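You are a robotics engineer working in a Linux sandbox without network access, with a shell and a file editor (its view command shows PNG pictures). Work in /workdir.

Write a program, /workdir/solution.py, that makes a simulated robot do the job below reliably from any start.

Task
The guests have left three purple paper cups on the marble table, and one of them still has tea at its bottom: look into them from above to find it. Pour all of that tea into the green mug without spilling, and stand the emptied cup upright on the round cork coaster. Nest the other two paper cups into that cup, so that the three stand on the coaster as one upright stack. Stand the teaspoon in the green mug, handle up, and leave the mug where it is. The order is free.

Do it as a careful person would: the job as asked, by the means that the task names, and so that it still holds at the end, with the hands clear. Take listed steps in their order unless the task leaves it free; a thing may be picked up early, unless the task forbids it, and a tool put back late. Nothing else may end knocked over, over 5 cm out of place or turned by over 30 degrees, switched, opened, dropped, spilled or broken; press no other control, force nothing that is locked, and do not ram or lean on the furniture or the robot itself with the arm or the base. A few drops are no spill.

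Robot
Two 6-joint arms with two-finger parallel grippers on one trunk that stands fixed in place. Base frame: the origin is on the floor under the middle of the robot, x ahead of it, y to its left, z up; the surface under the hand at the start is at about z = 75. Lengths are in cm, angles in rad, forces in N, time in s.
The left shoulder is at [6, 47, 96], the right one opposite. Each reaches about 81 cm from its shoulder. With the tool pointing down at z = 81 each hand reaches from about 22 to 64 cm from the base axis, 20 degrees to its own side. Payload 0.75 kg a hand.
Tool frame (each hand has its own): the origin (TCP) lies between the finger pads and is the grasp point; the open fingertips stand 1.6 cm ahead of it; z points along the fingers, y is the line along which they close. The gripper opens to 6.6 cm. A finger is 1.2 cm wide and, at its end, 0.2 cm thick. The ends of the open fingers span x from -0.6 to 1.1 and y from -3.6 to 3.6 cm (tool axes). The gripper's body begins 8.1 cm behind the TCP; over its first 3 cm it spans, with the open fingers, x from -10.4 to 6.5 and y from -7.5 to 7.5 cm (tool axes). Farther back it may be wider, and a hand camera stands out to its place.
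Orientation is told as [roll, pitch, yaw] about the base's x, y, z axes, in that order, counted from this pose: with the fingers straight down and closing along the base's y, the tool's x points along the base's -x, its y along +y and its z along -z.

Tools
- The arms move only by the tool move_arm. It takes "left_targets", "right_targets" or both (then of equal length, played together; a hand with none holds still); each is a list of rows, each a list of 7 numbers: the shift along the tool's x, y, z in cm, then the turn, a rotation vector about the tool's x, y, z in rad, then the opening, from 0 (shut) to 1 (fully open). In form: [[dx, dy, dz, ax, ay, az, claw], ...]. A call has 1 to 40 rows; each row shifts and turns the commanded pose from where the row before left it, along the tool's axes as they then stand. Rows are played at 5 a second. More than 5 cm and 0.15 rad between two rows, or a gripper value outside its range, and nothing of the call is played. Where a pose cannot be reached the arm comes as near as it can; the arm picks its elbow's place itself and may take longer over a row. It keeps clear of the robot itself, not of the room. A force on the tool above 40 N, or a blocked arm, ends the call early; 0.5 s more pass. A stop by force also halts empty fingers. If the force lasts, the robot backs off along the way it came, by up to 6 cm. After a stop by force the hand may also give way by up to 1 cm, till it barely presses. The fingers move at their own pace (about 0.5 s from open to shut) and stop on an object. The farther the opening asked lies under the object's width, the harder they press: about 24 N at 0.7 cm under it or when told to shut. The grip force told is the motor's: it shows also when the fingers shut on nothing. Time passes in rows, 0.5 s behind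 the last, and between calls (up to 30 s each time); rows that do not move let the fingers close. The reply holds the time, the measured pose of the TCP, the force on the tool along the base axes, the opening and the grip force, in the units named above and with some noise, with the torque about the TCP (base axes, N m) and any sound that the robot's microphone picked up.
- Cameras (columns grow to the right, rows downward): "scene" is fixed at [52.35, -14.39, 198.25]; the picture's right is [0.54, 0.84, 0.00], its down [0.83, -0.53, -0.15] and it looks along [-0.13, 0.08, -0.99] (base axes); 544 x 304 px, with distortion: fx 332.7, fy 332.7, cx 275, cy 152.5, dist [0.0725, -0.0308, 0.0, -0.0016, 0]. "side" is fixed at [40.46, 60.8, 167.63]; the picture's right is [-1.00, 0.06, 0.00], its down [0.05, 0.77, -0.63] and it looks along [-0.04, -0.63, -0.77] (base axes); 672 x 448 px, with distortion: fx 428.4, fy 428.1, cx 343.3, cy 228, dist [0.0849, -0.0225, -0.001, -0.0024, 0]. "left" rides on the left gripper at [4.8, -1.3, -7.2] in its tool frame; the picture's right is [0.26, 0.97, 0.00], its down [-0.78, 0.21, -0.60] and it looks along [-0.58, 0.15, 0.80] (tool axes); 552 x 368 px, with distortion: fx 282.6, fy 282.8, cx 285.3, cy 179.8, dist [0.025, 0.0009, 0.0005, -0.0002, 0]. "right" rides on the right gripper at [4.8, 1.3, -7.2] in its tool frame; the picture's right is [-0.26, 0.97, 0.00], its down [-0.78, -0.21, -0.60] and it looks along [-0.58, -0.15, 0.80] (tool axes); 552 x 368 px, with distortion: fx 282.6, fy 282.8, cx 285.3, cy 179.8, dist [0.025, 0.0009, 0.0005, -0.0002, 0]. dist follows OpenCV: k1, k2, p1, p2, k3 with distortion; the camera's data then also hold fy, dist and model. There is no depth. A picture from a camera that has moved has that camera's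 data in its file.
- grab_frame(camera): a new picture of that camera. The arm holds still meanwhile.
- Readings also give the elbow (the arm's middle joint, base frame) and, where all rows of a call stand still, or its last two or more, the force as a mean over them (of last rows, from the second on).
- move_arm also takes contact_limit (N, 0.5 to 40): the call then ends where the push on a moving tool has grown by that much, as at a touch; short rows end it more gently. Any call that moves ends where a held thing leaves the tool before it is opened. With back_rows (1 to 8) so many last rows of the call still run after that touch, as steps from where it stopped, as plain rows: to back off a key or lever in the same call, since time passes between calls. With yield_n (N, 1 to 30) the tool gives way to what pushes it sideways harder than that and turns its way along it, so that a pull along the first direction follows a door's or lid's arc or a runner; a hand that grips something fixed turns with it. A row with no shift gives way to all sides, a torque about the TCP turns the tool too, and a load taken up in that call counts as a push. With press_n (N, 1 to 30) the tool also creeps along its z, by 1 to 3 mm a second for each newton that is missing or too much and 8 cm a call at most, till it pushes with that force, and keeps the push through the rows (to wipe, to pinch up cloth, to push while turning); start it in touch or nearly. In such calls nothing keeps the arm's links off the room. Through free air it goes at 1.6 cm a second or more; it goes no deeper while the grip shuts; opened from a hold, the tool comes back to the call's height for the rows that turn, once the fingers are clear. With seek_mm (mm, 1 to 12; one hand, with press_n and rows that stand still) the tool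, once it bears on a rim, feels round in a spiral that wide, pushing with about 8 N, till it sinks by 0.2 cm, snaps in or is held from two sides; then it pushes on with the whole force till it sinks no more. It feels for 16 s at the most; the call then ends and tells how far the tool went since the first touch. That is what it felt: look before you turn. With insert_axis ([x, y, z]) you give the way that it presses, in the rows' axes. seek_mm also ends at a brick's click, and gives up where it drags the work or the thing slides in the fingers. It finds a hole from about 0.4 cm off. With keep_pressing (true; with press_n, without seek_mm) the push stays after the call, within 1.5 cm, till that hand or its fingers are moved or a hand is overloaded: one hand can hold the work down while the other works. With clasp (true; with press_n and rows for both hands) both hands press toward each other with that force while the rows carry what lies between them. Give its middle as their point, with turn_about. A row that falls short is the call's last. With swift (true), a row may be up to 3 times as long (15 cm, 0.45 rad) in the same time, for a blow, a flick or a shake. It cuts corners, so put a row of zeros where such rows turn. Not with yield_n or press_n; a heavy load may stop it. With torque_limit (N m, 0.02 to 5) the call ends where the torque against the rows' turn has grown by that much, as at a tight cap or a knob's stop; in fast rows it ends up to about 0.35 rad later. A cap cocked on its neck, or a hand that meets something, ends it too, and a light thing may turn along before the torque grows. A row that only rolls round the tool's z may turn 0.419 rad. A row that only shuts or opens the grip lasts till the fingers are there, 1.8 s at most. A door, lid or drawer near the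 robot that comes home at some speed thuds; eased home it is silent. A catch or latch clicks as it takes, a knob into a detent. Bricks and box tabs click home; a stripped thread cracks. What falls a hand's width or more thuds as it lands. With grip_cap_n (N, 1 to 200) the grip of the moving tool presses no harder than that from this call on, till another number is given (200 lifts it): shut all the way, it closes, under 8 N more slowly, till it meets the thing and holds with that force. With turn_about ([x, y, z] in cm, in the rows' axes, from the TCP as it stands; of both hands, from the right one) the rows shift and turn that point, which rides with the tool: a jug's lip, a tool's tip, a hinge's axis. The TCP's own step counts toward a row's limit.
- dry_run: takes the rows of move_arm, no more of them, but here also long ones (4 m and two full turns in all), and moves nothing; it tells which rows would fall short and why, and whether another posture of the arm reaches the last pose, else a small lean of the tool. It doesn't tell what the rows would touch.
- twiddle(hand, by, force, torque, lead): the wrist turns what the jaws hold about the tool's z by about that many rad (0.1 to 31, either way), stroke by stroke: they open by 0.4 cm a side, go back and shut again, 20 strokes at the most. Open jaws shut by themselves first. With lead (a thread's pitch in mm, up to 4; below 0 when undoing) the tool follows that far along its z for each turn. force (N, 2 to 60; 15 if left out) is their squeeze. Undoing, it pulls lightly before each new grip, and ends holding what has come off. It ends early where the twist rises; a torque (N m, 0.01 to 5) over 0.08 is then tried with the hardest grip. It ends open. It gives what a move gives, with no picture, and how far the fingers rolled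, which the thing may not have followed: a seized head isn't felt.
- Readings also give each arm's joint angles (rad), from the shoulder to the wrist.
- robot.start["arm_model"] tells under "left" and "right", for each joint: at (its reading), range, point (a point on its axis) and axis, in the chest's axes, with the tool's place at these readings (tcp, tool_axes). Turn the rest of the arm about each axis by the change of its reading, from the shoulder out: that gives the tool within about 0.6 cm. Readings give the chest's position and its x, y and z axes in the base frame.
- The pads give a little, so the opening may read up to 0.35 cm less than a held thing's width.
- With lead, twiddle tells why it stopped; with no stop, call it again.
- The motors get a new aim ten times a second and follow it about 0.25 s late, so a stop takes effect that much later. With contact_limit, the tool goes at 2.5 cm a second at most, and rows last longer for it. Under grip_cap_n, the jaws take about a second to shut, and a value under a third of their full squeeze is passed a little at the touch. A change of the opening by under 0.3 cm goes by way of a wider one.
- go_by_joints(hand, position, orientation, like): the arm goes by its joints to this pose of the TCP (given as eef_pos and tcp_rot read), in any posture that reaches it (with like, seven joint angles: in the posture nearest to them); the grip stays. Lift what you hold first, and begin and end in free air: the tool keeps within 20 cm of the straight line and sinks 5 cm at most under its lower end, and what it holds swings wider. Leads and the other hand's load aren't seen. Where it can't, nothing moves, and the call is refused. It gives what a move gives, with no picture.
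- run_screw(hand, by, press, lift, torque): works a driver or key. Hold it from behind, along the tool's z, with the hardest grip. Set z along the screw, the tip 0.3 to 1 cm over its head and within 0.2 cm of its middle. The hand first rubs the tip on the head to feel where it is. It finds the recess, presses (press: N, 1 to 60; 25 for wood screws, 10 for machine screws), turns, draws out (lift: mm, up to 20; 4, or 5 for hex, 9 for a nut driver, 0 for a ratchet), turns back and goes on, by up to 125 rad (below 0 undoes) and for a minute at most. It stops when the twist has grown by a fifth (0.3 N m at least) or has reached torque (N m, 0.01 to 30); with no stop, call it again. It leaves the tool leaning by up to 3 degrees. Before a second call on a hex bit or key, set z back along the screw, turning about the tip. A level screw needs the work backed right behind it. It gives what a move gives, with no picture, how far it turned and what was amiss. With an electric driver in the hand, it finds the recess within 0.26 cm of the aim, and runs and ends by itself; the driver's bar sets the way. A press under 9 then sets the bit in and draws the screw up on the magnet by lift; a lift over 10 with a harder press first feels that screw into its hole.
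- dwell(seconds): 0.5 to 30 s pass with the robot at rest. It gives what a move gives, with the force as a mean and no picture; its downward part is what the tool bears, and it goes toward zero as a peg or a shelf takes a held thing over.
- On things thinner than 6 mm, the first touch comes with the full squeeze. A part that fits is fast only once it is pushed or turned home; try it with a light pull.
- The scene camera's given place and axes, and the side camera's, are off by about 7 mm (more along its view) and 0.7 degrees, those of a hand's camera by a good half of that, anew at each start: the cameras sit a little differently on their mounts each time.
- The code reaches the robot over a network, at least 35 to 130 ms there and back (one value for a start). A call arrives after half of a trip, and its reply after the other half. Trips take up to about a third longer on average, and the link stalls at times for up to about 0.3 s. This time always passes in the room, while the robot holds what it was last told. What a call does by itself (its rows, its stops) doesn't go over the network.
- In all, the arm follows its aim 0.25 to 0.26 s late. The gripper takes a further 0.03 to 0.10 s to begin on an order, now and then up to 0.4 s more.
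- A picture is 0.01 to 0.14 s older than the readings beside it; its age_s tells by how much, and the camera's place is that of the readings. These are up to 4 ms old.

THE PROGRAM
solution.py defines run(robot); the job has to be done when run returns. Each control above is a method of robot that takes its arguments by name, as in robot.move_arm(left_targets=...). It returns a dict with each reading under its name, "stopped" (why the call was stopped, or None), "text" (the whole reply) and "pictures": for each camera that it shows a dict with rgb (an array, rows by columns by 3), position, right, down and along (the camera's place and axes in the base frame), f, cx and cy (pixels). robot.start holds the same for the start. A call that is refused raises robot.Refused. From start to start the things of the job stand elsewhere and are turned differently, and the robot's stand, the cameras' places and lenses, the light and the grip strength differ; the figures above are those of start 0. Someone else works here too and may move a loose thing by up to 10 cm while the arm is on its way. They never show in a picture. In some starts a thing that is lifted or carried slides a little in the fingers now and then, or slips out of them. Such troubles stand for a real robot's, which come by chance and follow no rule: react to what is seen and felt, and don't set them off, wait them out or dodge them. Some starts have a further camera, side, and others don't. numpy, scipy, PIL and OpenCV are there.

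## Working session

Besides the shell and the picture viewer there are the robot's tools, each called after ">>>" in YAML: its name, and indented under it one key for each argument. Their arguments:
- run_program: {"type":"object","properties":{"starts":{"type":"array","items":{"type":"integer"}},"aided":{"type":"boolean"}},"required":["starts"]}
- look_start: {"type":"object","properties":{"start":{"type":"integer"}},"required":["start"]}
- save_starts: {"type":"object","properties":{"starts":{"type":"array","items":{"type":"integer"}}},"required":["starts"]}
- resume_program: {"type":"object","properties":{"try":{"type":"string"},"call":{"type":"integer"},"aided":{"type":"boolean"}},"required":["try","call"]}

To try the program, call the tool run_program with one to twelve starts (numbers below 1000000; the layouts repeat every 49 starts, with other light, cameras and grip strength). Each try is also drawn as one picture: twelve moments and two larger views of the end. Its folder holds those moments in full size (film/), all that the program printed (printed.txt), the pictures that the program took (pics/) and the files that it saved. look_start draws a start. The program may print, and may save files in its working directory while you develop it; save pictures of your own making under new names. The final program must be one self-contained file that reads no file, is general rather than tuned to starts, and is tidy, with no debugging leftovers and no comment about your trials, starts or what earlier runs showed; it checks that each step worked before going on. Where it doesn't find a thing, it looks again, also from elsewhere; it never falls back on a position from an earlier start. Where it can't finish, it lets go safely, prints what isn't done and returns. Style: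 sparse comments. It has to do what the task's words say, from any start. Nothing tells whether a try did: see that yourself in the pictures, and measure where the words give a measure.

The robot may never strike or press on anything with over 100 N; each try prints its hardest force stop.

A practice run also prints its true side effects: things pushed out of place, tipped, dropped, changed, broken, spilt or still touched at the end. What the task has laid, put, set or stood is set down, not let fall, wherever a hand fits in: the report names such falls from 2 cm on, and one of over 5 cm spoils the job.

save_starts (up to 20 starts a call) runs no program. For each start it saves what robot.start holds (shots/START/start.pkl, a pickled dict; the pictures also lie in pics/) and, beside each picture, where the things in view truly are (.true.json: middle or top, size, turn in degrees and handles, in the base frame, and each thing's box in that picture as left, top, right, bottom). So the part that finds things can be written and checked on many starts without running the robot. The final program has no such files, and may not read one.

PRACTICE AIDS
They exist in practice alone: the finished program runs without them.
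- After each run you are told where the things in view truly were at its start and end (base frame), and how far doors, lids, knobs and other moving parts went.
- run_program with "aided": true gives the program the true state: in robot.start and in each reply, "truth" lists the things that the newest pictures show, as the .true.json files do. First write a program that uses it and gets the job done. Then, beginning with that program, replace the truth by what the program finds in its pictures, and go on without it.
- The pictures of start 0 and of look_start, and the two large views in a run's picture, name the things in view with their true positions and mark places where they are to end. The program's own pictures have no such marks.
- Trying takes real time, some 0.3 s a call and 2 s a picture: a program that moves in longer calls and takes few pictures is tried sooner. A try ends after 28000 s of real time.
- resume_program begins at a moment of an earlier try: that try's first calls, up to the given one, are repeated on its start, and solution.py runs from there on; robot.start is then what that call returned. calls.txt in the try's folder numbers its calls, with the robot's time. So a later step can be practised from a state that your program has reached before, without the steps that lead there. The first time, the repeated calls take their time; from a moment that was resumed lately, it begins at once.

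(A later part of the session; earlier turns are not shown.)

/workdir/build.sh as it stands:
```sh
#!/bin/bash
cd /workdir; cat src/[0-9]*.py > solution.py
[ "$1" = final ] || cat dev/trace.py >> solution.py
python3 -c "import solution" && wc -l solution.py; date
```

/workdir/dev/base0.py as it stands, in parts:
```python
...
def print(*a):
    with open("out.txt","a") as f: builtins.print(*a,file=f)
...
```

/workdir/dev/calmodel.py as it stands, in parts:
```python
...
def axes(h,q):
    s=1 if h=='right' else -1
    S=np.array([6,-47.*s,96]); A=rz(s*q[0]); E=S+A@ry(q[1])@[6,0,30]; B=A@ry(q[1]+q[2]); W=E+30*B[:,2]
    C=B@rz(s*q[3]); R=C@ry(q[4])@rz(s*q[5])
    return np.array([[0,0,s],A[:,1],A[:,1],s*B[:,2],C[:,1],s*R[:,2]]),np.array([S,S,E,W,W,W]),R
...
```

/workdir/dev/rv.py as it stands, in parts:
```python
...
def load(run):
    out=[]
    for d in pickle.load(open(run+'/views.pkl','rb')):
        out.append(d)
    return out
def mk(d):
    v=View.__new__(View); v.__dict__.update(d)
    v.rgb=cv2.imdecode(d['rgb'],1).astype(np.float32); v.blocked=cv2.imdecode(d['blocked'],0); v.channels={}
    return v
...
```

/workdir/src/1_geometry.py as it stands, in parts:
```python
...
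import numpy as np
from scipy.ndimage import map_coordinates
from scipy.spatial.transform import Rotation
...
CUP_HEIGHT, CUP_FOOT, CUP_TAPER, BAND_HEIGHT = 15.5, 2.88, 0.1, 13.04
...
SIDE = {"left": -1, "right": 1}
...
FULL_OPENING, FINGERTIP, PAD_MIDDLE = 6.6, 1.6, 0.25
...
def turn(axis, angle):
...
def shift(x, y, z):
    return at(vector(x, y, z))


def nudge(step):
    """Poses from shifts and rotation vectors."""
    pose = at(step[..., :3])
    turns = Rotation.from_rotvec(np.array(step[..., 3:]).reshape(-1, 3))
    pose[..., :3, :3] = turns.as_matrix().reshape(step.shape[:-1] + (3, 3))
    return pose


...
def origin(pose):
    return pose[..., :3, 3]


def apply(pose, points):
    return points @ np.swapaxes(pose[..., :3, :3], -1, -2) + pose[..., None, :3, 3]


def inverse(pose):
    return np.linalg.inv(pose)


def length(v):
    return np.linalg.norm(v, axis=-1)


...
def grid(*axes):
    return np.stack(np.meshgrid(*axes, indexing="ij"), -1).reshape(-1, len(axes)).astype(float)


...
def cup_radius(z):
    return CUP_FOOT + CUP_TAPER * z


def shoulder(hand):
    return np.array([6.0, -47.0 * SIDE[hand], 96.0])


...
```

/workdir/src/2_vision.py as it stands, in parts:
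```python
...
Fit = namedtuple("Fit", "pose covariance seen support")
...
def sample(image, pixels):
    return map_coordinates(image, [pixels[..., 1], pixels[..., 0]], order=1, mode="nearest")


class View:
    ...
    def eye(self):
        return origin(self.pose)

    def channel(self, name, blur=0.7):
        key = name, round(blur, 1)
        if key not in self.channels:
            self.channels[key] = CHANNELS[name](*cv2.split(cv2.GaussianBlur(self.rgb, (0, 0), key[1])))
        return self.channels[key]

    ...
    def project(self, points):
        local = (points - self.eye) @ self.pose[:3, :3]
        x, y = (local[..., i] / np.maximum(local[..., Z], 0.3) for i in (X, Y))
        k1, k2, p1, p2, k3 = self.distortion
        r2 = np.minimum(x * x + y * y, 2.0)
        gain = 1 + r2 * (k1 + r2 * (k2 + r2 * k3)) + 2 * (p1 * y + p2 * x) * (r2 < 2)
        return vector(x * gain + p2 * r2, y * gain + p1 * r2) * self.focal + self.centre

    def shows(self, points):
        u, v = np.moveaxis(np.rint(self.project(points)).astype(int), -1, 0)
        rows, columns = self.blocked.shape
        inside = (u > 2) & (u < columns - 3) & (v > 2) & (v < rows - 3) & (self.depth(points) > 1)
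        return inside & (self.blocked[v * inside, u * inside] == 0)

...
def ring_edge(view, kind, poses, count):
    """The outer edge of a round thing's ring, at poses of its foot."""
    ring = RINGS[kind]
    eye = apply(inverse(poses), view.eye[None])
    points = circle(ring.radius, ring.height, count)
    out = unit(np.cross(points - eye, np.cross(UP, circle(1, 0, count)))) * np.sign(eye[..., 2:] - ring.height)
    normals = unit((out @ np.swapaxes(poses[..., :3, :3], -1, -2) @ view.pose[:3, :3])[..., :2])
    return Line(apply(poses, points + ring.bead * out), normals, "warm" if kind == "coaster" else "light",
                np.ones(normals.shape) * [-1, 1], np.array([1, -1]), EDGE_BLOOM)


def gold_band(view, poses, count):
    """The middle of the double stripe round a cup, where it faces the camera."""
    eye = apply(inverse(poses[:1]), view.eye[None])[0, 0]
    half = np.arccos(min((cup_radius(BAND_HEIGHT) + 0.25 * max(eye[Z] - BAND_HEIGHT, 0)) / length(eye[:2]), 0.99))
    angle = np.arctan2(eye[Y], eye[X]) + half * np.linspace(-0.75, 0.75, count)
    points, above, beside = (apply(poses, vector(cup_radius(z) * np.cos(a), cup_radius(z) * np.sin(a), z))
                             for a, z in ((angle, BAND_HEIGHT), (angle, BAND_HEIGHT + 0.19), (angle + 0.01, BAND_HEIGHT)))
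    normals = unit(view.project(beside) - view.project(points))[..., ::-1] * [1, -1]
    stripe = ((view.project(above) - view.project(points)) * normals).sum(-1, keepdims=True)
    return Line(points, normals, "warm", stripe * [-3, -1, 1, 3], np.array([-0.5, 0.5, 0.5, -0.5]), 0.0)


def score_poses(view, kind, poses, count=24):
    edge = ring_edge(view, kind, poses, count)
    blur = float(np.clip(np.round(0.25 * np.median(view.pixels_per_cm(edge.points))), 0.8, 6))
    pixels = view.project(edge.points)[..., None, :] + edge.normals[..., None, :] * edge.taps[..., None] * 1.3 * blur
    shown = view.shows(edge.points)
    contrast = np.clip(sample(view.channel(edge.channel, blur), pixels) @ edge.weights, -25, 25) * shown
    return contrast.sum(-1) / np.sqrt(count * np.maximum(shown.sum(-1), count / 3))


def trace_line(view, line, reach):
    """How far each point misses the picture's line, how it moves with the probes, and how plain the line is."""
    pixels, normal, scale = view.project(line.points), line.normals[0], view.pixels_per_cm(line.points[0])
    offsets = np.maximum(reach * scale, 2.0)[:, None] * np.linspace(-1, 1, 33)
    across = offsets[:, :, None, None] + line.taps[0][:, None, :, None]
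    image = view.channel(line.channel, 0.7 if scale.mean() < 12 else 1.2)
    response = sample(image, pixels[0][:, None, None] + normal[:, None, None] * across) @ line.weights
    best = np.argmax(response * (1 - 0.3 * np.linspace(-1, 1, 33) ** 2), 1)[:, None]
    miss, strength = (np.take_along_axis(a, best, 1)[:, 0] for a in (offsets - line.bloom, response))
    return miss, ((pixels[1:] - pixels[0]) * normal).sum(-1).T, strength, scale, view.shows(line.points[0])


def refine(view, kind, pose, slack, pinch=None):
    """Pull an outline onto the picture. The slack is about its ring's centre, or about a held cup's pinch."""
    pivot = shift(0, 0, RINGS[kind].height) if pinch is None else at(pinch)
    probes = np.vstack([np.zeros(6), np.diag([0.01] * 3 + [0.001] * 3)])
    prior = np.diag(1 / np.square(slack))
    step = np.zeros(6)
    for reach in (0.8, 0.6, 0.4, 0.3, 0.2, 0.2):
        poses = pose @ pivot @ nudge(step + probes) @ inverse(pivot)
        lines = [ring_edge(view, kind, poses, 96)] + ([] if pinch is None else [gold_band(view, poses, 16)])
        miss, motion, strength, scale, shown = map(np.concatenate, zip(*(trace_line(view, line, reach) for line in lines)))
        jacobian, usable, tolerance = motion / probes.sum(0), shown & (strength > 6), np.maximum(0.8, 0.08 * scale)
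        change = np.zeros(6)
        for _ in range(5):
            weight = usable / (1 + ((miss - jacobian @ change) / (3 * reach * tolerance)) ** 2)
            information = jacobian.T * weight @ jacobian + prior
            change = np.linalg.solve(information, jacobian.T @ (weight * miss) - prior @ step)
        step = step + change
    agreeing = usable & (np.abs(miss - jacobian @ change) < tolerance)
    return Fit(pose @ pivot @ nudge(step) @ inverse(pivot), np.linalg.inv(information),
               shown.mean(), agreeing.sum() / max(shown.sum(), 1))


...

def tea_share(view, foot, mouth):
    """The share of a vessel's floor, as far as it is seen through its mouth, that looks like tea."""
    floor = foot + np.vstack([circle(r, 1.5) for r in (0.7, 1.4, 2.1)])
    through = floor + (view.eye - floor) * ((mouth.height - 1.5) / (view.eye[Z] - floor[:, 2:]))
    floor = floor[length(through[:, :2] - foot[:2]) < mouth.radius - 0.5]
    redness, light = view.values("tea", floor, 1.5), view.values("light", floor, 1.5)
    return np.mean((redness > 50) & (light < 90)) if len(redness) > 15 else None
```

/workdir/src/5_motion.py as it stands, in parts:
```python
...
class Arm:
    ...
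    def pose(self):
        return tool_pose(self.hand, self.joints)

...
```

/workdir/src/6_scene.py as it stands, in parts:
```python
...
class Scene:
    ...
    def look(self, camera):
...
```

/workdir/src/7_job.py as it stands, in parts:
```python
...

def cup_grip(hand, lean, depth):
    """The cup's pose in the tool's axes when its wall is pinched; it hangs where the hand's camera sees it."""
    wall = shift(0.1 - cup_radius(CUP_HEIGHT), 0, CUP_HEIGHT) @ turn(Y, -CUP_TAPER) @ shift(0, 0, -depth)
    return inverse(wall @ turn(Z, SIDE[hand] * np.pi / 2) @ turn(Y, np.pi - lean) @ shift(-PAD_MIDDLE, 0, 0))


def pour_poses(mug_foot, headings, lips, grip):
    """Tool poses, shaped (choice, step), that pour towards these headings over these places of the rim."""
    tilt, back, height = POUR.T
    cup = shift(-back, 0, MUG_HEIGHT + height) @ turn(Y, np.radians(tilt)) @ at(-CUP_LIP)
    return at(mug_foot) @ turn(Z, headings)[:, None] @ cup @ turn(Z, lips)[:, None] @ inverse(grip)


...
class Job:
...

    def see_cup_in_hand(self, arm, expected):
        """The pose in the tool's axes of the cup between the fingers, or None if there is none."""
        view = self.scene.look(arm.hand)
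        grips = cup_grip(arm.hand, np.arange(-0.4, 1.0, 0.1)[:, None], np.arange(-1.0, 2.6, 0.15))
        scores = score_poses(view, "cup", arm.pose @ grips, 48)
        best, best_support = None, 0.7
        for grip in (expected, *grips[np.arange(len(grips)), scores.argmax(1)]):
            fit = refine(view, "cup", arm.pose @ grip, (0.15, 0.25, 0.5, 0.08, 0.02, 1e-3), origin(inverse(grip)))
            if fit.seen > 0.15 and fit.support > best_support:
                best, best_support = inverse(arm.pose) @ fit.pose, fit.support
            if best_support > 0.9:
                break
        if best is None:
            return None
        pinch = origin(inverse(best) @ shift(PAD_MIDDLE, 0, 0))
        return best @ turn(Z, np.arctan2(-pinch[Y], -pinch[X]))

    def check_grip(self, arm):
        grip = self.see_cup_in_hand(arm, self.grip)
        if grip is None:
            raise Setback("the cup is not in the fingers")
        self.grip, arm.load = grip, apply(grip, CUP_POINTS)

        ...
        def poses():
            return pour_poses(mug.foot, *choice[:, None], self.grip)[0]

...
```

View /workdir/v/a3.png

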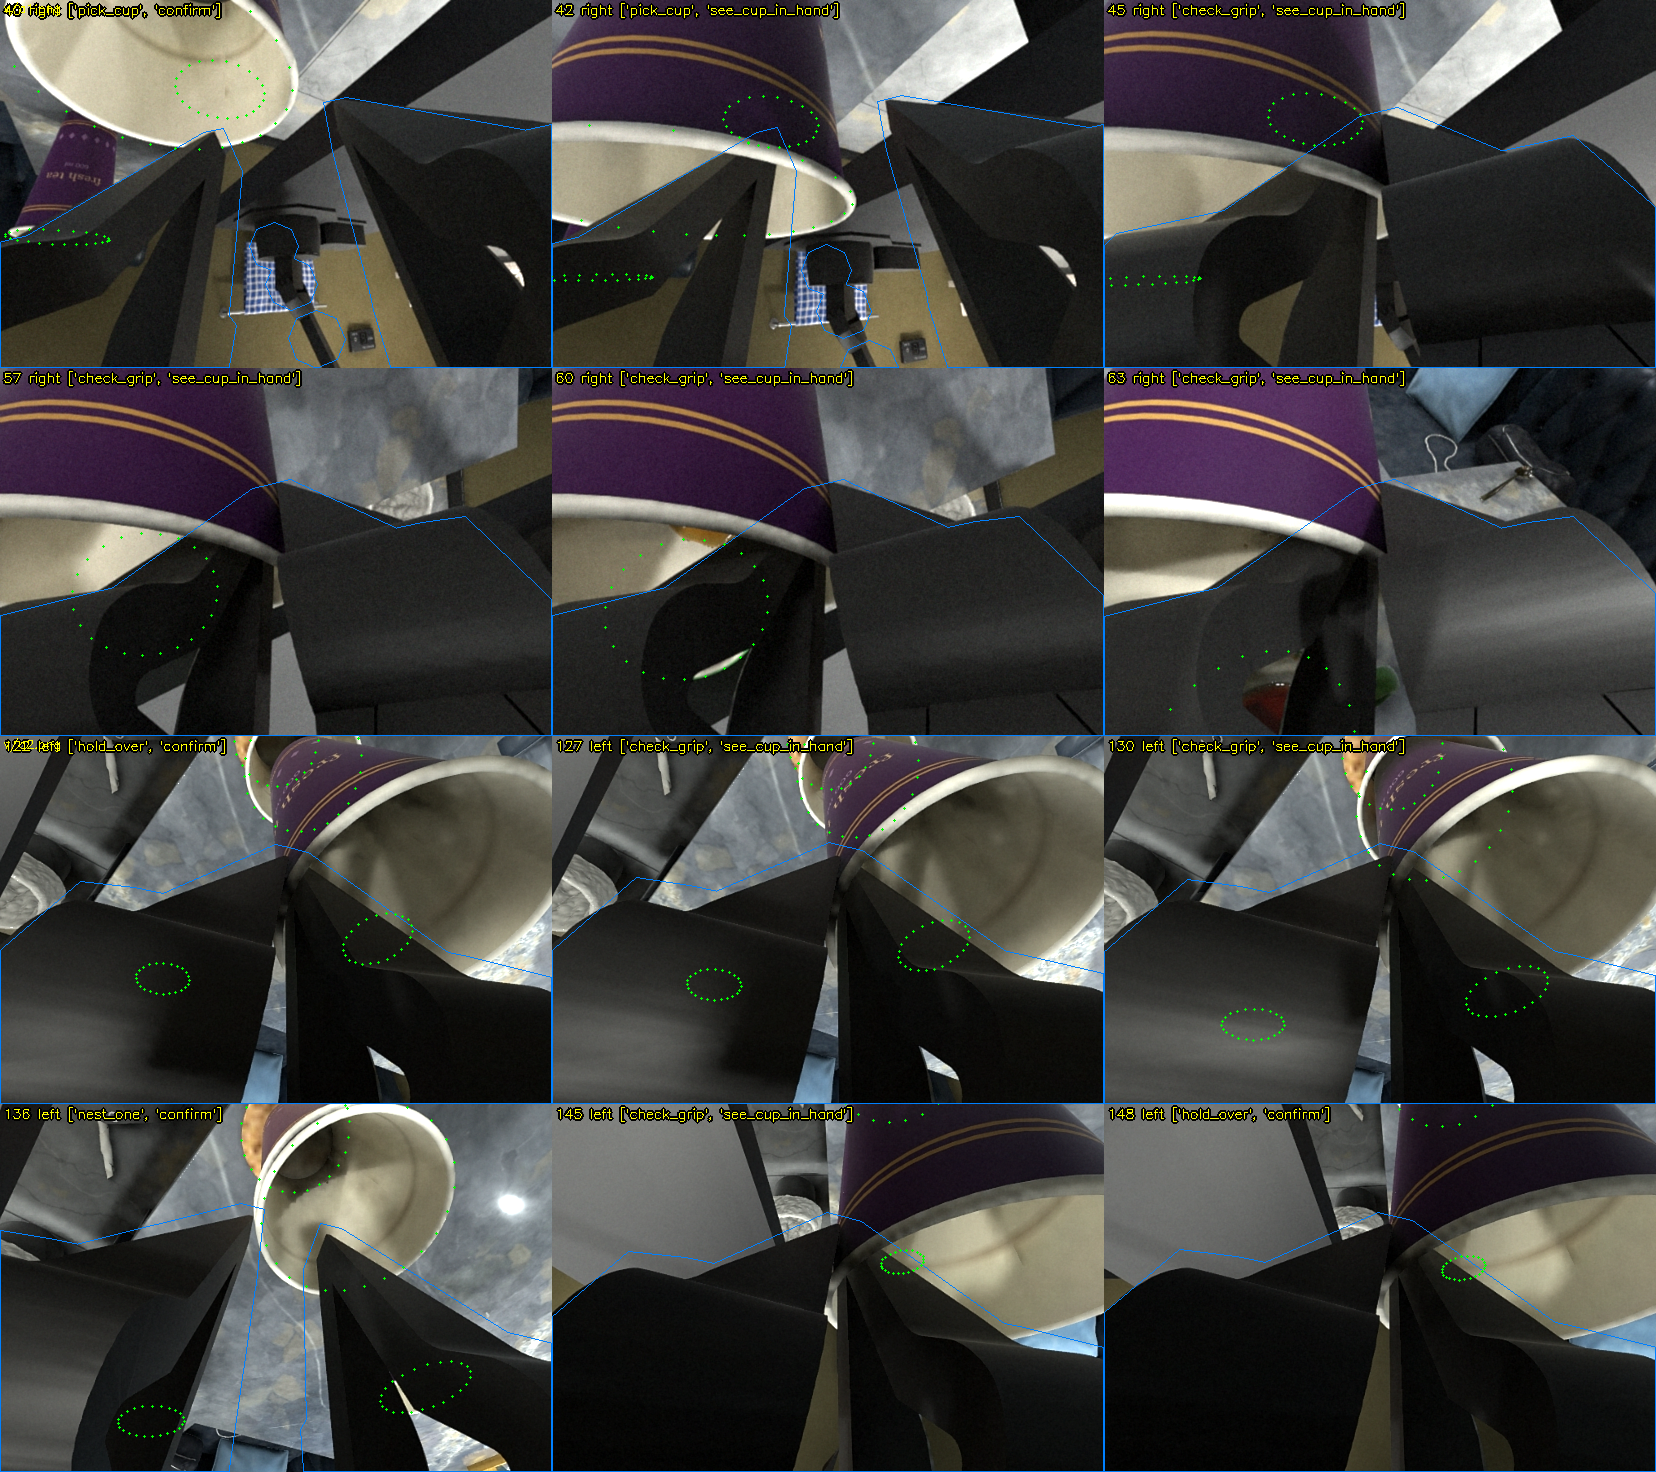

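```bash
cd /workdir && python3 - <<'EOF'
s=open('src/2_vision.py').read()
s=s.replace('''    response = sample(image, pixels[0][:, None, None] + normal[:, None, None] * across) @ line.weights
    best = np.argmax(response * (1 - 0.3 * np.linspace(-1, 1, 33) ** 2), 1)[:, None]
''','''    levels = sample(image, pixels[0][:, None, None] + normal[:, None, None] * across)
    response = levels @ line.weights
    peaks = np.where(response == maximum_filter1d(response, 5), response, 0)
    best = np.argmax(peaks / (np.abs(levels[..., -1]) + 30) * (1 - 0.3 * np.linspace(-1, 1, 33) ** 2), 1)[:, None]
''')
s=s.replace('''    return Fit(pose @ pivot @ nudge(step) @ inverse(pivot), np.linalg.inv(information),
               shown.mean(), agreeing.sum() / max(shown.sum(), 1))
''','''    parts = [np.s_[:96], np.s_[96:]][:len(lines)]
    return Fit(pose @ pivot @ nudge(step) @ inverse(pivot), np.linalg.inv(information), shown[:96].mean(),
               np.mean([agreeing[part].sum() / max(shown[part].sum(), 6) for part in parts]))
''')
s=s.replace('''def tea_share(''','''def find_held_cup(view, tool, expected):
    """The pose in the tool's axes of the cup between the fingers, or None if there is none."""
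    leans, depths = np.arange(-0.35, 1.0, 0.05), np.arange(-1.0, 2.6, 0.15)
    grips = cup_grip(view.camera, leans[:, None], depths)
    nearest = grips.reshape(-1, 4, 4)[np.argmin(length(origin(grips) - origin(expected)))]
    sharpest = grips[np.arange(len(leans)), score_poses(view, "cup", tool @ grips, 48).argmax(1)]
    best, best_support = None, 0.72
    for grip in (nearest, *sorted(sharpest[::2], key=lambda grip: length(origin(grip) - origin(expected)))):
        pinch = origin(inverse(grip))
        fit = refine(view, "cup", tool @ grip, (0.08, 0.15, 0.4, 0.06, 0.012, 1e-3), pinch)
        off_pads = length(apply(inverse(tool) @ fit.pose, pinch[None]))
        if fit.seen > 0.1 and fit.support > best_support and off_pads < 0.9:
            best, best_support = inverse(tool) @ fit.pose, fit.support + 0.03
        if best_support > 0.97:
            break
    if best is None:
        return None
    pinch = origin(inverse(best) @ shift(PAD_MIDDLE, 0, 0))
    return best @ turn(Z, np.arctan2(-pinch[Y], -pinch[X]))


def tea_share(''')
open('src/2_vision.py','w').write(s)
s=open('src/7_job.py').read()
a=s.index('def cup_grip('); b=s.index('def pour_poses(')
cg=s[a:b]; s=s[:a]+s[b:]
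a=s.index('    def see_cup_in_hand('); b=s.index('    def check_grip(')
s=s[:a]+'''    def see_cup_in_hand(self, arm, expected):
        return find_held_cup(self.scene.look(arm.hand), arm.pose, expected)

'''+s[b:]
open('src/7_job.py','w').write(s)
s=open('src/1_geometry.py').read()
s=s.replace('def shoulder(',cg+'def shoulder(').replace('import map_coordinates','import map_coordinates, maximum_filter1d')
open('src/1_geometry.py','w').write(s)
EOF
./build.sh
cat > dev/t_hand.py <<'EOF'
from rv import *
import time
def true_cup(d,c):
    cs=[t for t in d['truth'] if t['name']=='used paper cup' and 'centre' in t]
    return min(cs,key=lambda t:length(np.array(t['centre'])-c)) if cs else None
def params(hand,g):
    T=inverse(g); p=origin(T); a=np.arctan2(-p[1],-p[0]); T=turn(Z,-a)@T   # tool in cup, pinch on -x
    y=T[:3,1]*-SIDE[hand]
    return 'r %5.2f depth %.2f lean %5.1f tilt %4.1f roll %4.1f'%(-T[0,3]-cup_radius(T[2,3]),15.5-T[2,3],np.degrees(np.arcsin(T[1,2]))*SIDE[hand],np.degrees(np.arcsin(y[2])),np.degrees(np.arcsin(y[1]))*SIDE[hand])
rng=np.random.default_rng(0)
_r=S.refine; sup=[]
def rf(*a,**k):
    f=_r(*a,**k); sup.append(f.support); return f
S.refine=rf
if __name__=='__main__':
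 for run in sys.argv[1:]:
  print(run)
  for d in load(run):
    if d['why'][-1]!='see_cup_in_hand': continue
    v=mk(d); hand=v.camera; P,op,_=d['arms'][hand]; sup.clear()
    gs=[find_held_cup(v,P,cup_grip(hand,l,dp)) for l,dp in ((0,0.4),(0.25,1.0),(0.5,1.5))]
    if any(g is None for g in gs): print(d['n'],'NONE',[g is None for g in gs],np.round(max(sup),2)); gs=[g for g in gs if g is not None]
    if not gs: continue
    g=gs[0]; c=apply(P@g,np.array([[0,0,7.75]]))[0]; t=true_cup(d,c)
    print('%3d'%d['n'],hand[0],'%.2f'%op,params(hand,g),'sup %.2f n %2d spread %.2f'%(max(sup),len(sup),np.ptp([origin(g) for g in gs],axis=0).max()),'tilt %.1f/%d'%(np.degrees(np.arccos((P@g)[2,2])),t['tilt']),np.round(c-t['centre'],1))
EOF
python3 dev/t_hand.py runs/007_start{0,1,5} 
```

```text
1422 solution.py
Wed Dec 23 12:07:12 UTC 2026
runs/007_start0
 41 r 4.00 r -0.04 depth 1.40 lean   0.7 tilt  5.4 roll  4.5 sup 0.98 n 13 spread 0.02 tilt 0.4/0 [0.6 0.3 0.1]
 44 r 0.16 r -0.01 depth 1.65 lean   0.8 tilt  5.3 roll  2.6 sup 1.00 n 11 spread 0.16 tilt 2.1/2 [0.7 0.3 0. ]
 46 r 0.16 r -0.10 depth 1.58 lean   0.5 tilt  5.7 roll  4.0 sup 1.00 n 13 spread 0.12 tilt 0.4/1 [0.7 0.1 0. ]
 50 r 0.16 r -0.08 depth 1.56 lean   0.1 tilt  5.6 roll  3.4 sup 0.96 n 13 spread 0.10 tilt 44.4/45 [ 0.7  0.2 -0.1]
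 57 r 0.16 r -0.07 depth 1.49 lean   0.4 tilt  5.5 roll  4.0 sup 0.98 n 13 spread 0.10 tilt 54.6/55 [ 0.6  0.2 -0.1]
 59 r 0.16 r -0.04 depth 1.46 lean   0.3 tilt  5.4 roll  3.5 sup 1.00 n 13 spread 0.08 tilt 62.8/63 [ 0.7  0.3 -0.2]
 62 r 0.16 r -0.05 depth 1.56 lean   0.2 tilt  5.6 roll  3.7 sup 1.00 n 13 spread 0.14 tilt 71.8/72 [ 0.7  0.4 -0.1]
 64 r 0.13 r -0.04 depth 1.54 lean   0.3 tilt  5.8 roll  3.4 sup 1.00 n 13 spread 0.08 tilt 80.0/80 [ 0.6  0.4 -0. ]
 66 r 0.11 r  0.01 depth 1.50 lean   0.1 tilt  6.0 roll  3.1 sup 1.00 n 13 spread 0.08 tilt 88.3/88 [ 0.7  0.4 -0.1]
 68 r 0.11 r -0.01 depth 1.48 lean  -0.0 tilt  6.1 roll  2.9 sup 1.00 n 13 spread 0.16 tilt 98.1/98 [ 0.8  0.5 -0.1]
 70 r 0.11 r  0.02 depth 1.53 lean   0.1 tilt  6.2 roll  3.5 sup 0.98 n 13 spread 0.21 tilt 108.1/108 [ 0.8  0.5 -0. ]
 73 r 0.11 r -0.08 depth 1.56 lean   0.6 tilt  5.7 roll  3.4 sup 1.00 n 13 spread 0.09 tilt 0.1/1 [0.7 0.2 0. ]
 77 r 0.11 r -0.02 depth 1.57 lean   0.9 tilt  5.4 roll  2.0 sup 1.00 n 12 spread 0.16 tilt 1.0/0 [ 0.6  0.3 -0. ]
 89 l 4.00 r -0.06 depth 0.79 lean  -0.5 tilt  5.8 roll  2.6 sup 0.94 n 45 spread 0.03 tilt 0.6/0 [0.6 0.2 0.1]
 92 l 0.08 r  0.04 depth 0.85 lean   0.8 tilt  6.9 roll  3.2 sup 1.00 n 11 spread 0.03 tilt 2.4/3 [0.7 0.2 0. ]
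 94 l 0.08 r  0.00 depth 0.77 lean   0.7 tilt  6.8 roll  3.4 sup 1.00 n 10 spread 0.05 tilt 0.3/1 [ 0.5  0.  -0.1]
102 l 0.08 r  0.03 depth 0.78 lean   0.7 tilt  6.8 roll  2.7 sup 1.00 n  6 spread 0.24 tilt 0.8/0 [ 0.5  0.  -0.1]
114 l 4.03 r -0.20 depth 0.45 lean  -0.5 tilt  5.1 roll  4.3 sup 0.98 n 14 spread 0.03 tilt 1.0/0 [0.2 0.4 0.1]
117 l 0.14 r -0.07 depth 0.23 lean   2.1 tilt  7.6 roll  2.1 sup 1.00 n  4 spread 0.31 tilt 3.0/4 [ 0.1  0.7 -0.1]
119 l 0.14 r -0.09 depth 0.26 lean   2.1 tilt  8.0 roll  2.7 sup 0.95 n 19 spread 0.59 tilt 0.6/1 [ 0.5  0.4 -0.1]
127 l 0.14 r -0.02 depth 0.19 lean   2.5 tilt  7.5 roll  1.3 sup 0.97 n 14 spread 0.06 tilt 1.8/1 [ 0.6  0.4 -0.1]
130 l 0.14 r -0.18 depth 0.69 lean   2.6 tilt  6.0 roll  3.4 sup 0.96 n 45 spread 0.17 tilt 2.8/1 [0.4 0.4 0.5]
132 l 0.14 r -0.01 depth 0.35 lean   1.8 tilt  8.3 roll  2.8 sup 1.00 n  7 spread 0.25 tilt 1.9/3 [ 0.5  0.3 -0.1]
140 l 3.99 r -0.13 depth 0.42 lean  22.7 tilt  5.2 roll  2.8 sup 0.98 n  9 spread 0.01 tilt 0.6/0 [0.5 0.5 0.1]
143 l 0.14 r -0.07 depth 0.78 lean  23.1 tilt  6.8 roll  1.5 sup 1.00 n  8 spread 0.04 tilt 2.6/3 [ 0.5  0.5 -0. ]
145 l 0.14 r -0.05 depth 0.75 lean  23.0 tilt  7.0 roll  1.4 sup 1.00 n  8 spread 0.08 tilt 0.7/1 [ 0.4  0.  -0.1]
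151 l 0.14 r -0.04 depth 0.79 lean  22.9 tilt  6.9 roll  1.3 sup 1.00 n  8 spread 0.05 tilt 1.7/2 [ 0.4 -0.  -0. ]
158 l 0.14 r -0.05 depth 0.80 lean  22.9 tilt  7.0 roll  1.7 sup 1.00 n  9 spread 0.06 tilt 0.5/0 [ 0.4  0.1 -0. ]
160 l 0.14 r -0.05 depth 0.78 lean  23.0 tilt  6.9 roll  1.3 sup 1.00 n  8 spread 0.05 tilt 0.1/1 [0.4 0.1 0. ]
runs/007_start1
 43 l 3.99 r -0.13 depth 1.38 lean  32.2 tilt  6.1 roll  2.6 sup 0.99 n 17 spread 0.01 tilt 0.5/0 [0.4 0.2 0.2]
 46 l 0.34 r -0.25 depth 1.69 lean  30.0 tilt  5.0 roll  8.6 sup 0.95 n 14 spread 0.08 tilt 2.4/2 [0.4 0.3 0.3]
 48 l 0.34 r -0.35 depth 2.17 lean  25.9 tilt  2.8 roll 12.3 sup 0.97 n 31 spread 0.71 tilt 3.9/2 [0.5 0.2 1.1]
 52 l 0.34 r -0.19 depth 1.53 lean  31.4 tilt  6.0 roll  6.3 sup 1.00 n 14 spread 0.07 tilt 45.3/45 [0.4 0.3 0.3]
 57 l 0.34 r -0.19 depth 1.49 lean  31.1 tilt  5.7 roll  5.6 sup 1.00 n 13 spread 0.06 tilt 54.6/54 [0.4 0.2 0.3]
 61 l 0.34 r -0.17 depth 1.51 lean  30.9 tilt  5.8 roll  5.5 sup 1.00 n 14 spread 0.08 tilt 62.7/62 [0.5 0.3 0.2]
 63 l 0.34 r -0.22 depth 1.50 lean  30.6 tilt  5.7 roll  5.9 sup 1.00 n 14 spread 0.11 tilt 71.4/71 [0.5 0.2 0.3]
 65 l 0.30 r -0.21 depth 1.52 lean  31.1 tilt  5.8 roll  6.0 sup 0.98 n 13 spread 0.04 tilt 79.9/80 [0.4 0.2 0.2]
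 67 l 0.27 r -0.18 depth 1.45 lean  31.2 tilt  5.8 roll  5.9 sup 1.00 n 14 spread 0.04 tilt 88.1/88 [0.4 0.2 0.1]
 70 l 0.27 r -0.18 depth 1.48 lean  31.0 tilt  5.8 roll  5.6 sup 1.00 n 14 spread 0.05 tilt 97.9/98 [0.4 0.1 0.1]
 72 l 0.27 r -0.15 depth 1.46 lean  31.1 tilt  5.9 roll  5.5 sup 1.00 n 14 spread 0.07 tilt 108.0/108 [0.4 0.2 0.2]
 75 l 0.27 r -0.12 depth 1.45 lean  31.4 tilt  5.4 roll  5.2 sup 1.00 n 26 spread 0.00 tilt 1.4/1 [0.5 0.3 0.3]
 80 l 0.27 r -0.18 depth 1.45 lean  31.3 tilt  5.7 roll  6.2 sup 1.00 n 14 spread 0.04 tilt 0.5/0 [0.4 0.3 0. ]
 96 l 3.99 r -0.04 depth 1.00 lean  -0.6 tilt  6.0 roll  2.4 sup 0.97 n  3 spread 0.05 tilt 0.7/0 [0.5 0.2 0.1]
 99 l 0.11 r -0.06 depth 0.86 lean   0.2 tilt  6.6 roll  4.2 sup 1.00 n  3 spread 0.07 tilt 1.0/1 [0.4 0.3 0.1]
101 l 0.11 r  0.00 depth 0.82 lean   0.6 tilt  6.5 roll  4.6 sup 1.00 n 11 spread 0.06 tilt 0.3/1 [ 0.4  0.4 -0.1]
110 l 0.11 r -0.09 depth 0.79 lean   0.6 tilt  6.4 roll  4.9 sup 1.00 n 10 spread 0.04 tilt 0.5/0 [ 0.5  0.4 -0.1]
120 l 3.95 r -0.04 depth 0.58 lean   0.2 tilt  6.6 roll  4.0 sup 1.00 n  9 spread 0.03 tilt 0.4/0 [0.5 0.1 0.1]
123 l 0.11 r -0.08 depth 0.67 lean   0.4 tilt  7.1 roll  4.2 sup 1.00 n  9 spread 0.08 tilt 1.1/1 [ 0.4  0.2 -0. ]
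125 l 0.11 r -0.02 depth 0.66 lean   0.8 tilt  7.0 roll  4.6 sup 0.96 n  4 spread 0.12 tilt 1.2/1 [ 0.5  0.4 -0. ]
132 l 0.11 r -0.07 depth 0.62 lean   1.0 tilt  7.0 roll  4.3 sup 0.97 n  4 spread 0.09 tilt 0.1/1 [ 0.5  0.4 -0. ]
134 l 0.11 r -0.09 depth 0.62 lean   0.9 tilt  7.0 roll  4.4 sup 1.00 n  5 spread 0.04 tilt 0.2/1 [ 0.5  0.4 -0.1]
136 l 0.11 r -0.03 depth 0.61 lean   0.8 tilt  7.1 roll  4.7 sup 1.00 n 11 spread 0.06 tilt 0.1/1 [ 0.5  0.4 -0. ]
148 l 4.03 r -0.15 depth 0.30 lean   0.6 tilt  6.1 roll  3.3 sup 0.92 n 45 spread 0.03 tilt 0.2/0 [ 0.6  0.1 -0. ]
151 l 0.11 r -0.02 depth 0.58 lean   0.8 tilt  6.7 roll  2.1 sup 1.00 n  6 spread 0.17 tilt 2.1/3 [ 0.7  0.2 -0.2]
153 l 0.11 r -0.08 depth 0.59 lean   0.4 tilt  7.2 roll  2.9 sup 1.00 n  9 spread 0.10 tilt 1.0/2 [ 0.7  0.5 -0.1]
158 l 0.11 r -0.04 depth 0.59 lean   0.3 tilt  7.3 roll  2.9 sup 1.00 n  9 spread 0.09 tilt 0.5/0 [ 0.7  0.5 -0.1]
162 l 0.11 r -0.04 depth 0.63 lean   0.5 tilt  7.2 roll  2.8 sup 1.00 n  9 spread 0.10 tilt 0.6/0 [ 0.6  0.5 -0.1]
165 l 0.11 r -0.05 depth 0.60 lean   0.5 tilt  7.2 roll  2.7 sup 1.00 n  9 spread 0.10 tilt 0.5/0 [ 0.6  0.4 -0.1]
runs/007_start5
 42 r 4.00 r -0.24 depth 1.06 lean  31.4 tilt  6.2 roll  1.5 sup 1.00 n 10 spread 0.00 tilt 0.3/0 [0.4 0.4 0.1]
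 45 r 0.33 r -0.01 depth 1.55 lean  31.6 tilt  5.7 roll  7.6 sup 1.00 n 23 spread 0.12 tilt 2.0/2 [ 0.5  0.5 -0.1]
 47 r 0.33 r -0.08 depth 1.32 lean  32.5 tilt  6.4 roll  6.6 sup 1.00 n 23 spread 0.16 tilt 0.5/3 [ 0.8  0.6 -0.3]
 51 r 0.33 r -0.10 depth 1.32 lean  32.5 tilt  6.6 roll  6.0 sup 0.96 n 23 spread 0.21 tilt 45.8/44 [ 0.9  0.4 -0.1]
 57 r 0.33 r -0.03 depth 1.22 lean  32.5 tilt  6.5 roll  5.6 sup 0.93 n 45 spread 0.20 tilt 56.6/54 [ 0.9  0.5 -0.1]
 60 r 0.33 r -0.05 depth 1.27 lean  32.1 tilt  6.6 roll  5.7 sup 0.93 n 45 spread 0.08 tilt 63.1/61 [ 0.9  0.3 -0.1]
 63 r 0.26 r -0.03 depth 1.26 lean  32.0 tilt  6.6 roll  5.1 sup 0.89 n 45 spread 0.07 tilt 106.7/105 [0.9 0.4 0.2]
 66 r 0.26 r -0.01 depth 1.18 lean  32.6 tilt  6.9 roll  3.9 sup 0.92 n 45 spread 0.24 tilt 113.5/111 [1.  0.4 0.3]
```

```bash
cd /workdir && python3 - <<'EOF'
s=open('src/2_vision.py').read()
s=s.replace("for reach in (0.8, 0.6, 0.4, 0.3, 0.2, 0.2):","for reach in (0.8, 0.6, 0.4, 0.3, 0.2, 0.2) if pinch is None else (0.4, 0.3, 0.2, 0.2, 0.15):")
s=s.replace("nearest = grips.reshape(-1, 4, 4)[np.argmin(length(origin(grips) - origin(expected)))]","nearest = grips.reshape(-1, 4, 4)[np.argmin(cup_distance(grips, expected))]")
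s=s.replace("key=lambda grip: length(origin(grip) - origin(expected))","key=lambda grip: cup_distance(grip, expected)")
open('src/2_vision.py','w').write(s)
s=open('src/1_geometry.py').read()
s=s.replace('def shoulder(','''def cup_distance(pose, other):
    """How far two cup poses lie apart, whatever their turns about their own axes."""
    axis = grid([0], [0], [0, CUP_HEIGHT])
    return length(apply(pose, axis) - apply(other, axis)).mean(-1)


def shoulder(''')
open('src/1_geometry.py','w').write(s)
EOF
./build.sh; python3 dev/t_hand.py runs/007_start{0,1,2,3,4,5} runs/006_start6 | awk '$19>0.2 || /NONE/ || /runs/ || $15<0.95'; python3 - <<'EOF'
import pickle
for s in (0,1,5):
    L=pickle.load(open(f'runs/007_start{s}/log.pkl','rb'))
    for k in (0,-1):
        print(s,[{a:b for a,b in t.items() if a not in('box','centre','yaw','foot_top_z','handles','size')} for t in L[k][2]['truth'] if t['name'] in('mug','used paper cup','teaspoon')])
EOF
```

```text
1428 solution.py
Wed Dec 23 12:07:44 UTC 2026
runs/007_start0
 89 l 4.00 r -0.06 depth 0.79 lean  -0.4 tilt  5.8 roll  2.6 sup 0.93 n 45 spread 0.01 tilt 0.5/0 [0.6 0.2 0.1]
102 l 0.08 r  0.03 depth 0.78 lean   0.8 tilt  6.8 roll  2.7 sup 1.00 n  6 spread 0.23 tilt 0.9/0 [ 0.5  0.  -0.1]
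117 l 0.14 r -0.06 depth 0.23 lean   2.1 tilt  7.6 roll  2.2 sup 0.98 n  5 spread 0.46 tilt 3.0/4 [ 0.1  0.7 -0.1]
119 l 0.14 r -0.20 depth 0.49 lean   3.3 tilt  6.3 roll  3.6 sup 0.92 n 45 spread 0.45 tilt 2.6/1 [0.5 0.6 0.3]
127 l 0.14 r -0.01 depth 0.16 lean   2.7 tilt  7.4 roll  1.3 sup 0.97 n 27 spread 0.41 tilt 2.1/1 [ 0.6  0.4 -0.1]
132 l 0.14 r -0.01 depth 0.31 lean   2.1 tilt  8.1 roll  2.7 sup 1.00 n  8 spread 0.24 tilt 1.6/3 [ 0.5  0.3 -0.1]
145 l 0.14 r -0.04 depth 0.73 lean  23.1 tilt  6.9 roll  1.3 sup 1.00 n 11 spread 1.38 tilt 0.5/1 [ 0.4  0.  -0.1]
151 l 0.14 r -0.03 depth 0.77 lean  23.1 tilt  6.8 roll  1.2 sup 1.00 n 11 spread 1.30 tilt 1.7/2 [ 0.5  0.  -0. ]
158 l 0.14 r -0.03 depth 0.77 lean  23.1 tilt  6.8 roll  1.6 sup 1.00 n 11 spread 1.34 tilt 0.2/0 [ 0.4  0.1 -0. ]
160 l 0.14 r -0.04 depth 0.76 lean  23.1 tilt  6.8 roll  1.2 sup 1.00 n 11 spread 1.43 tilt 0.2/1 [ 0.4  0.1 -0. ]
runs/007_start1
 46 l 0.34 r -0.24 depth 1.68 lean  30.0 tilt  4.9 roll  8.5 sup 0.97 n 14 spread 0.34 tilt 2.5/2 [0.4 0.3 0.3]
 65 l 0.30 r -0.30 depth 1.85 lean  28.3 tilt  4.2 roll  9.6 sup 0.95 n 14 spread 0.62 tilt 78.4/80 [0.8 0.5 0.3]
148 l 4.03 r -0.15 depth 0.30 lean   0.6 tilt  6.0 roll  3.4 sup 0.92 n 45 spread 0.06 tilt 0.2/0 [ 0.6  0.1 -0. ]
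runs/007_start2
 41 l 4.00 r  0.06 depth 1.28 lean  22.8 tilt  6.3 roll  1.5 sup 0.94 n 45 spread 0.02 tilt 0.3/0 [ 0.3 -0.1  0.1]
runs/007_start3
 43 l 4.00 r  0.04 depth 1.33 lean  22.6 tilt  6.1 roll  3.0 sup 0.93 n 45 spread 0.02 tilt 0.5/0 [-0.4  0.3  0.1]
runs/007_start4
runs/007_start5
 47 r 0.33 r -0.07 depth 1.29 lean  32.8 tilt  6.6 roll  6.3 sup 1.00 n 31 spread 0.29 tilt 0.4/3 [ 0.8  0.6 -0.3]
 51 r 0.33 r -0.08 depth 1.30 lean  32.6 tilt  6.6 roll  5.7 sup 1.00 n 21 spread 0.26 tilt 45.9/44 [ 0.9  0.5 -0.2]
 57 r 0.33 r -0.06 depth 1.30 lean  32.0 tilt  6.6 roll  6.0 sup 0.92 n 45 spread 0.03 tilt 56.2/54 [ 0.9  0.4 -0.1]
 60 r 0.33 r -0.06 depth 1.29 lean  31.9 tilt  6.6 roll  5.7 sup 0.92 n 45 spread 0.10 tilt 62.9/61 [ 0.8  0.3 -0.1]
 66 r 0.26 r -0.03 depth 1.20 lean  32.3 tilt  6.6 roll  4.1 sup 0.92 n 45 spread 0.22 tilt 113.1/111 [1.  0.4 0.3]
runs/006_start6
53 NONE [True, True, False] 0.97
 75 r 0.13 r -0.34 depth 2.02 lean  18.4 tilt  4.0 roll  7.8 sup 1.00 n  8 spread 0.48 tilt 3.1/1 [-0.2 -0.2  0.5]
 97 l 0.13 r -0.03 depth 0.77 lean   1.0 tilt  5.9 roll  3.8 sup 0.98 n  9 spread 0.21 tilt 1.4/1 [ 0.1 -0.2 -0. ]
103 l 0.13 r -0.05 depth 0.77 lean   0.7 tilt  6.0 roll  3.4 sup 0.96 n 25 spread 0.28 tilt 0.8/1 [ 0.2 -0.2 -0. ]
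112 l 4.02 r  0.10 depth 0.46 lean  -0.5 tilt  5.5 roll -0.5 sup 0.92 n 45 spread 0.08 tilt 0.5/0 [-0.  -0.6  0.2]
117 l 0.13 r  0.09 depth 0.48 lean  -0.0 tilt  7.4 roll  3.2 sup 1.00 n  6 spread 0.22 tilt 0.7/0 [-0.2 -0.7  0. ]
125 l 0.13 r  0.06 depth 0.52 lean   0.2 tilt  7.2 roll  3.4 sup 0.98 n  6 spread 0.28 tilt 0.6/0 [-0.2 -0.6  0. ]
135 l 3.98 r -0.18 depth 0.60 lean   0.5 tilt  5.7 roll -0.1 sup 0.93 n 45 spread 0.05 tilt 0.6/0 [ 0.1 -0.5  0.2]
0 [{'name': 'used paper cup', 'tilt': 0}, {'name': 'mug', 'tilt': 0}, {'name': 'used paper cup', 'tilt': 0}, {'name': 'used paper cup', 'tilt': 0}, {'name': 'teaspoon', 'tilt': 0}]
0 [{'name': 'used paper cup', 'tilt': 0}, {'name': 'mug', 'tilt': 0}, {'name': 'used paper cup', 'tilt': 0}, {'name': 'used paper cup', 'tilt': 0}, {'name': 'teaspoon', 'tilt': 71}]
1 [{'name': 'used paper cup', 'tilt': 0}, {'name': 'mug', 'tilt': 0}, {'name': 'used paper cup', 'tilt': 0}, {'name': 'used paper cup', 'tilt': 0}, {'name': 'teaspoon', 'tilt': 0}]
1 [{'name': 'used paper cup', 'tilt': 0}, {'name': 'mug', 'tilt': 0}, {'name': 'used paper cup', 'tilt': 0}, {'name': 'used paper cup', 'tilt': 0}, {'name': 'teaspoon', 'tilt': 71}]
5 [{'name': 'used paper cup', 'tilt': 0}, {'name': 'mug', 'tilt': 0}, {'name': 'used paper cup', 'tilt': 0}, {'name': 'used paper cup', 'tilt': 0}, {'name': 'teaspoon', 'tilt': 0}]
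5 [{'name': 'used paper cup', 'tilt': 112}, {'name': 'mug', 'tilt': 0}, {'name': 'used paper cup', 'tilt': 0}, {'name': 'used paper cup', 'tilt': 0}, {'name': 'teaspoon', 'tilt': 0}]
```

```bash
cd /workdir && python3 - <<'EOF'
s=open('src/2_vision.py').read()
s=s.replace('''    eye = apply(inverse(poses[:1]), view.eye[None])[0, 0]
    half = np.arccos(min((cup_radius(BAND_HEIGHT) + 0.25 * max(eye[Z] - BAND_HEIGHT, 0)) / length(eye[:2]), 0.99))
    angle = np.arctan2(eye[Y], eye[X]) + half * np.linspace(-0.75, 0.75, count)
''','''    eye = apply(inverse(poses), view.eye[None])
    under_rim = cup_radius(BAND_HEIGHT) + 0.25 * np.maximum(eye[..., Z] - BAND_HEIGHT, 0)
    half = np.arccos(np.minimum(under_rim / length(eye[..., :2]), 0.99))
    angle = np.arctan2(eye[..., Y], eye[..., X]) + half * np.linspace(-0.75, 0.75, count)
''')
a=s.index('def find_held_cup('); b=s.index('def tea_share(')
s=s[:a]+'''def held_cup_scores(view, poses, blur):
    """How plainly the rim and the band both show, at each pose."""
    score = 1.0
    for line, width in ((ring_edge(view, "cup", poses, 48), 1.3 * blur), (gold_band(view, poses, 12), 1.0)):
        levels = line_levels(view, line, width, blur)
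        contrast = np.clip(levels @ line.weights / (np.abs(levels[..., -1]) + 30), 0, 3)
        shown = view.shows(line.points)
        score = score * (np.sqrt(contrast) * shown).sum(-1) / np.maximum(shown.sum(-1), 7)
    return score


def find_held_cup(view, tool):
    """The pose in the tool's axes of the cup between the fingers, or None if there is none."""
    lean, depth, sideways = grid(np.arange(-0.3, 0.95, 0.04), np.arange(-1.0, 2.6, 0.12), [-0.2, 0, 0.2]).T
    grips = cup_grip(view.camera, lean, depth) @ shift(0, sideways, 0)
    fits = [refine(view, "cup", tool @ grip, (0.08, 0.15, 0.4, 0.06, 0.012, 1e-3), origin(inverse(grip)))
            for grip in grips[np.argsort(-held_cup_scores(view, tool @ grips, 2.0))[:4]]]
    fit = fits[np.argmax(held_cup_scores(view, np.array([fit.pose for fit in fits]), 1.2))]
    if fit.seen < 0.1 or fit.support < 0.7:
        return None
    pinch = origin(inverse(fit.pose) @ tool @ shift(PAD_MIDDLE, 0, 0))
    return inverse(tool) @ fit.pose @ turn(Z, np.arctan2(-pinch[Y], -pinch[X]))


'''+s[b:]
s=s.replace('''def score_poses(view, kind, poses, count=24):
    edge = ring_edge(view, kind, poses, count)
''','''def line_levels(view, line, width, blur):
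    pixels = view.project(line.points)[..., None, :] + line.normals[..., None, :] * line.taps[..., None] * width
    return sample(view.channel(line.channel, blur), pixels)


def score_poses(view, kind, poses):
    count = 24
    edge = ring_edge(view, kind, poses, count)
''').replace('''    pixels = view.project(edge.points)[..., None, :] + edge.normals[..., None, :] * edge.taps[..., None] * 1.3 * blur
''','').replace("sample(view.channel(edge.channel, blur), pixels) @ edge.weights","line_levels(view, edge, 1.3 * blur, blur) @ edge.weights")
open('src/2_vision.py','w').write(s)
s=open('dev/t_hand.py').read()
s=s.replace("gs=[find_held_cup(v,P,cup_grip(hand,l,dp)) for l,dp in ((0,0.4),(0.25,1.0),(0.5,1.5))]","t0=time.time(); gs=[find_held_cup(v,P)]; t0=time.time()-t0").replace("np.ptp([origin(g) for g in gs],axis=0).max()","t0")
open('dev/t_hand.py','w').write(s)
EOF
./build.sh; python3 dev/t_hand.py runs/007_start{0,1,2,3,4,5} runs/006_start6 > /tmp/o.txt;  awk '/NONE/ || /runs/ || $15<0.95 || ($NF!="]" && ($NF+0>0.25 || $NF+0<-0.25)) || $13>7 || $11<5' /tmp/o.txt
```

```text
1437 solution.py
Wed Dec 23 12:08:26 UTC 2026
runs/007_start0
 89 l 4.00 r -0.06 depth 0.79 lean  -0.4 tilt  5.8 roll  2.6 sup 0.91 n  4 spread 0.13 tilt 0.5/0 [0.6 0.2 0.1]
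119 l 0.14 r -0.08 depth 0.24 lean   2.4 tilt  7.9 roll  2.7 sup 0.93 n  4 spread 0.13 tilt 0.9/1 [ 0.6  0.4 -0.1]
127 l 0.14 r -0.16 depth 0.61 lean   3.0 tilt  6.1 roll  2.9 sup 0.93 n  4 spread 0.13 tilt 3.2/1 [0.5 0.5 0.4]
130 l 0.14 r -0.18 depth 0.69 lean   2.7 tilt  6.0 roll  3.4 sup 0.94 n  4 spread 0.13 tilt 2.8/1 [0.4 0.5 0.5]
runs/007_start1
 48 l 0.34 r -0.24 depth 1.72 lean  29.4 tilt  4.3 roll  8.4 sup 0.97 n  4 spread 0.17 tilt 1.3/2 [0.5 0.3 0.6]
 75 l 0.27 r -0.15 depth 1.49 lean  31.1 tilt  5.5 roll  5.3 sup 1.00 n  4 spread 0.12 tilt 1.1/1 [0.4 0.2 0.3]
148 l 4.03 r -0.15 depth 0.30 lean   0.6 tilt  6.0 roll  3.4 sup 0.92 n  4 spread 0.12 tilt 0.2/0 [ 0.6  0.1 -0. ]
runs/007_start2
 41 l 4.00 r  0.06 depth 1.27 lean  22.8 tilt  6.2 roll  1.5 sup 0.93 n  4 spread 0.12 tilt 0.2/0 [ 0.3 -0.   0.1]
runs/007_start3
 43 l 4.00 r  0.04 depth 1.34 lean  22.6 tilt  6.1 roll  3.1 sup 0.92 n  4 spread 0.12 tilt 0.5/0 [-0.4  0.3  0.1]
runs/007_start4
runs/007_start5
 45 r 0.33 r -0.01 depth 1.53 lean  31.8 tilt  6.1 roll  7.1 sup 1.00 n  4 spread 0.20 tilt 2.5/2 [ 0.4  0.4 -0.1]
 57 r 0.33 r -0.07 depth 1.29 lean  32.0 tilt  6.6 roll  5.9 sup 0.92 n  4 spread 0.20 tilt 56.2/54 [ 0.9  0.4 -0.1]
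 60 r 0.33 r -0.05 depth 1.28 lean  32.0 tilt  6.6 roll  5.7 sup 0.92 n  4 spread 0.21 tilt 63.0/61 [ 0.8  0.3 -0.1]
 63 r 0.26 r -0.03 depth 1.25 lean  32.0 tilt  6.6 roll  5.0 sup 0.89 n  4 spread 0.21 tilt 106.6/105 [0.9 0.4 0.2]
 66 r 0.26 r -0.06 depth 1.28 lean  31.7 tilt  6.5 roll  4.8 sup 0.92 n  4 spread 0.21 tilt 112.5/111 [0.9 0.4 0.2]
runs/006_start6
103 l 0.13 r -0.06 depth 0.80 lean   0.5 tilt  6.2 roll  3.4 sup 0.94 n  4 spread 0.21 tilt 0.6/1 [ 0.2 -0.3 -0. ]
112 l 4.02 r  0.10 depth 0.48 lean  -0.7 tilt  5.6 roll -0.5 sup 0.91 n  4 spread 0.20 tilt 0.6/0 [-0.  -0.5  0.2]
135 l 3.98 r -0.18 depth 0.58 lean   0.3 tilt  5.5 roll -0.1 sup 0.92 n  4 spread 0.19 tilt 0.5/0 [ 0.1 -0.6  0.2]
```

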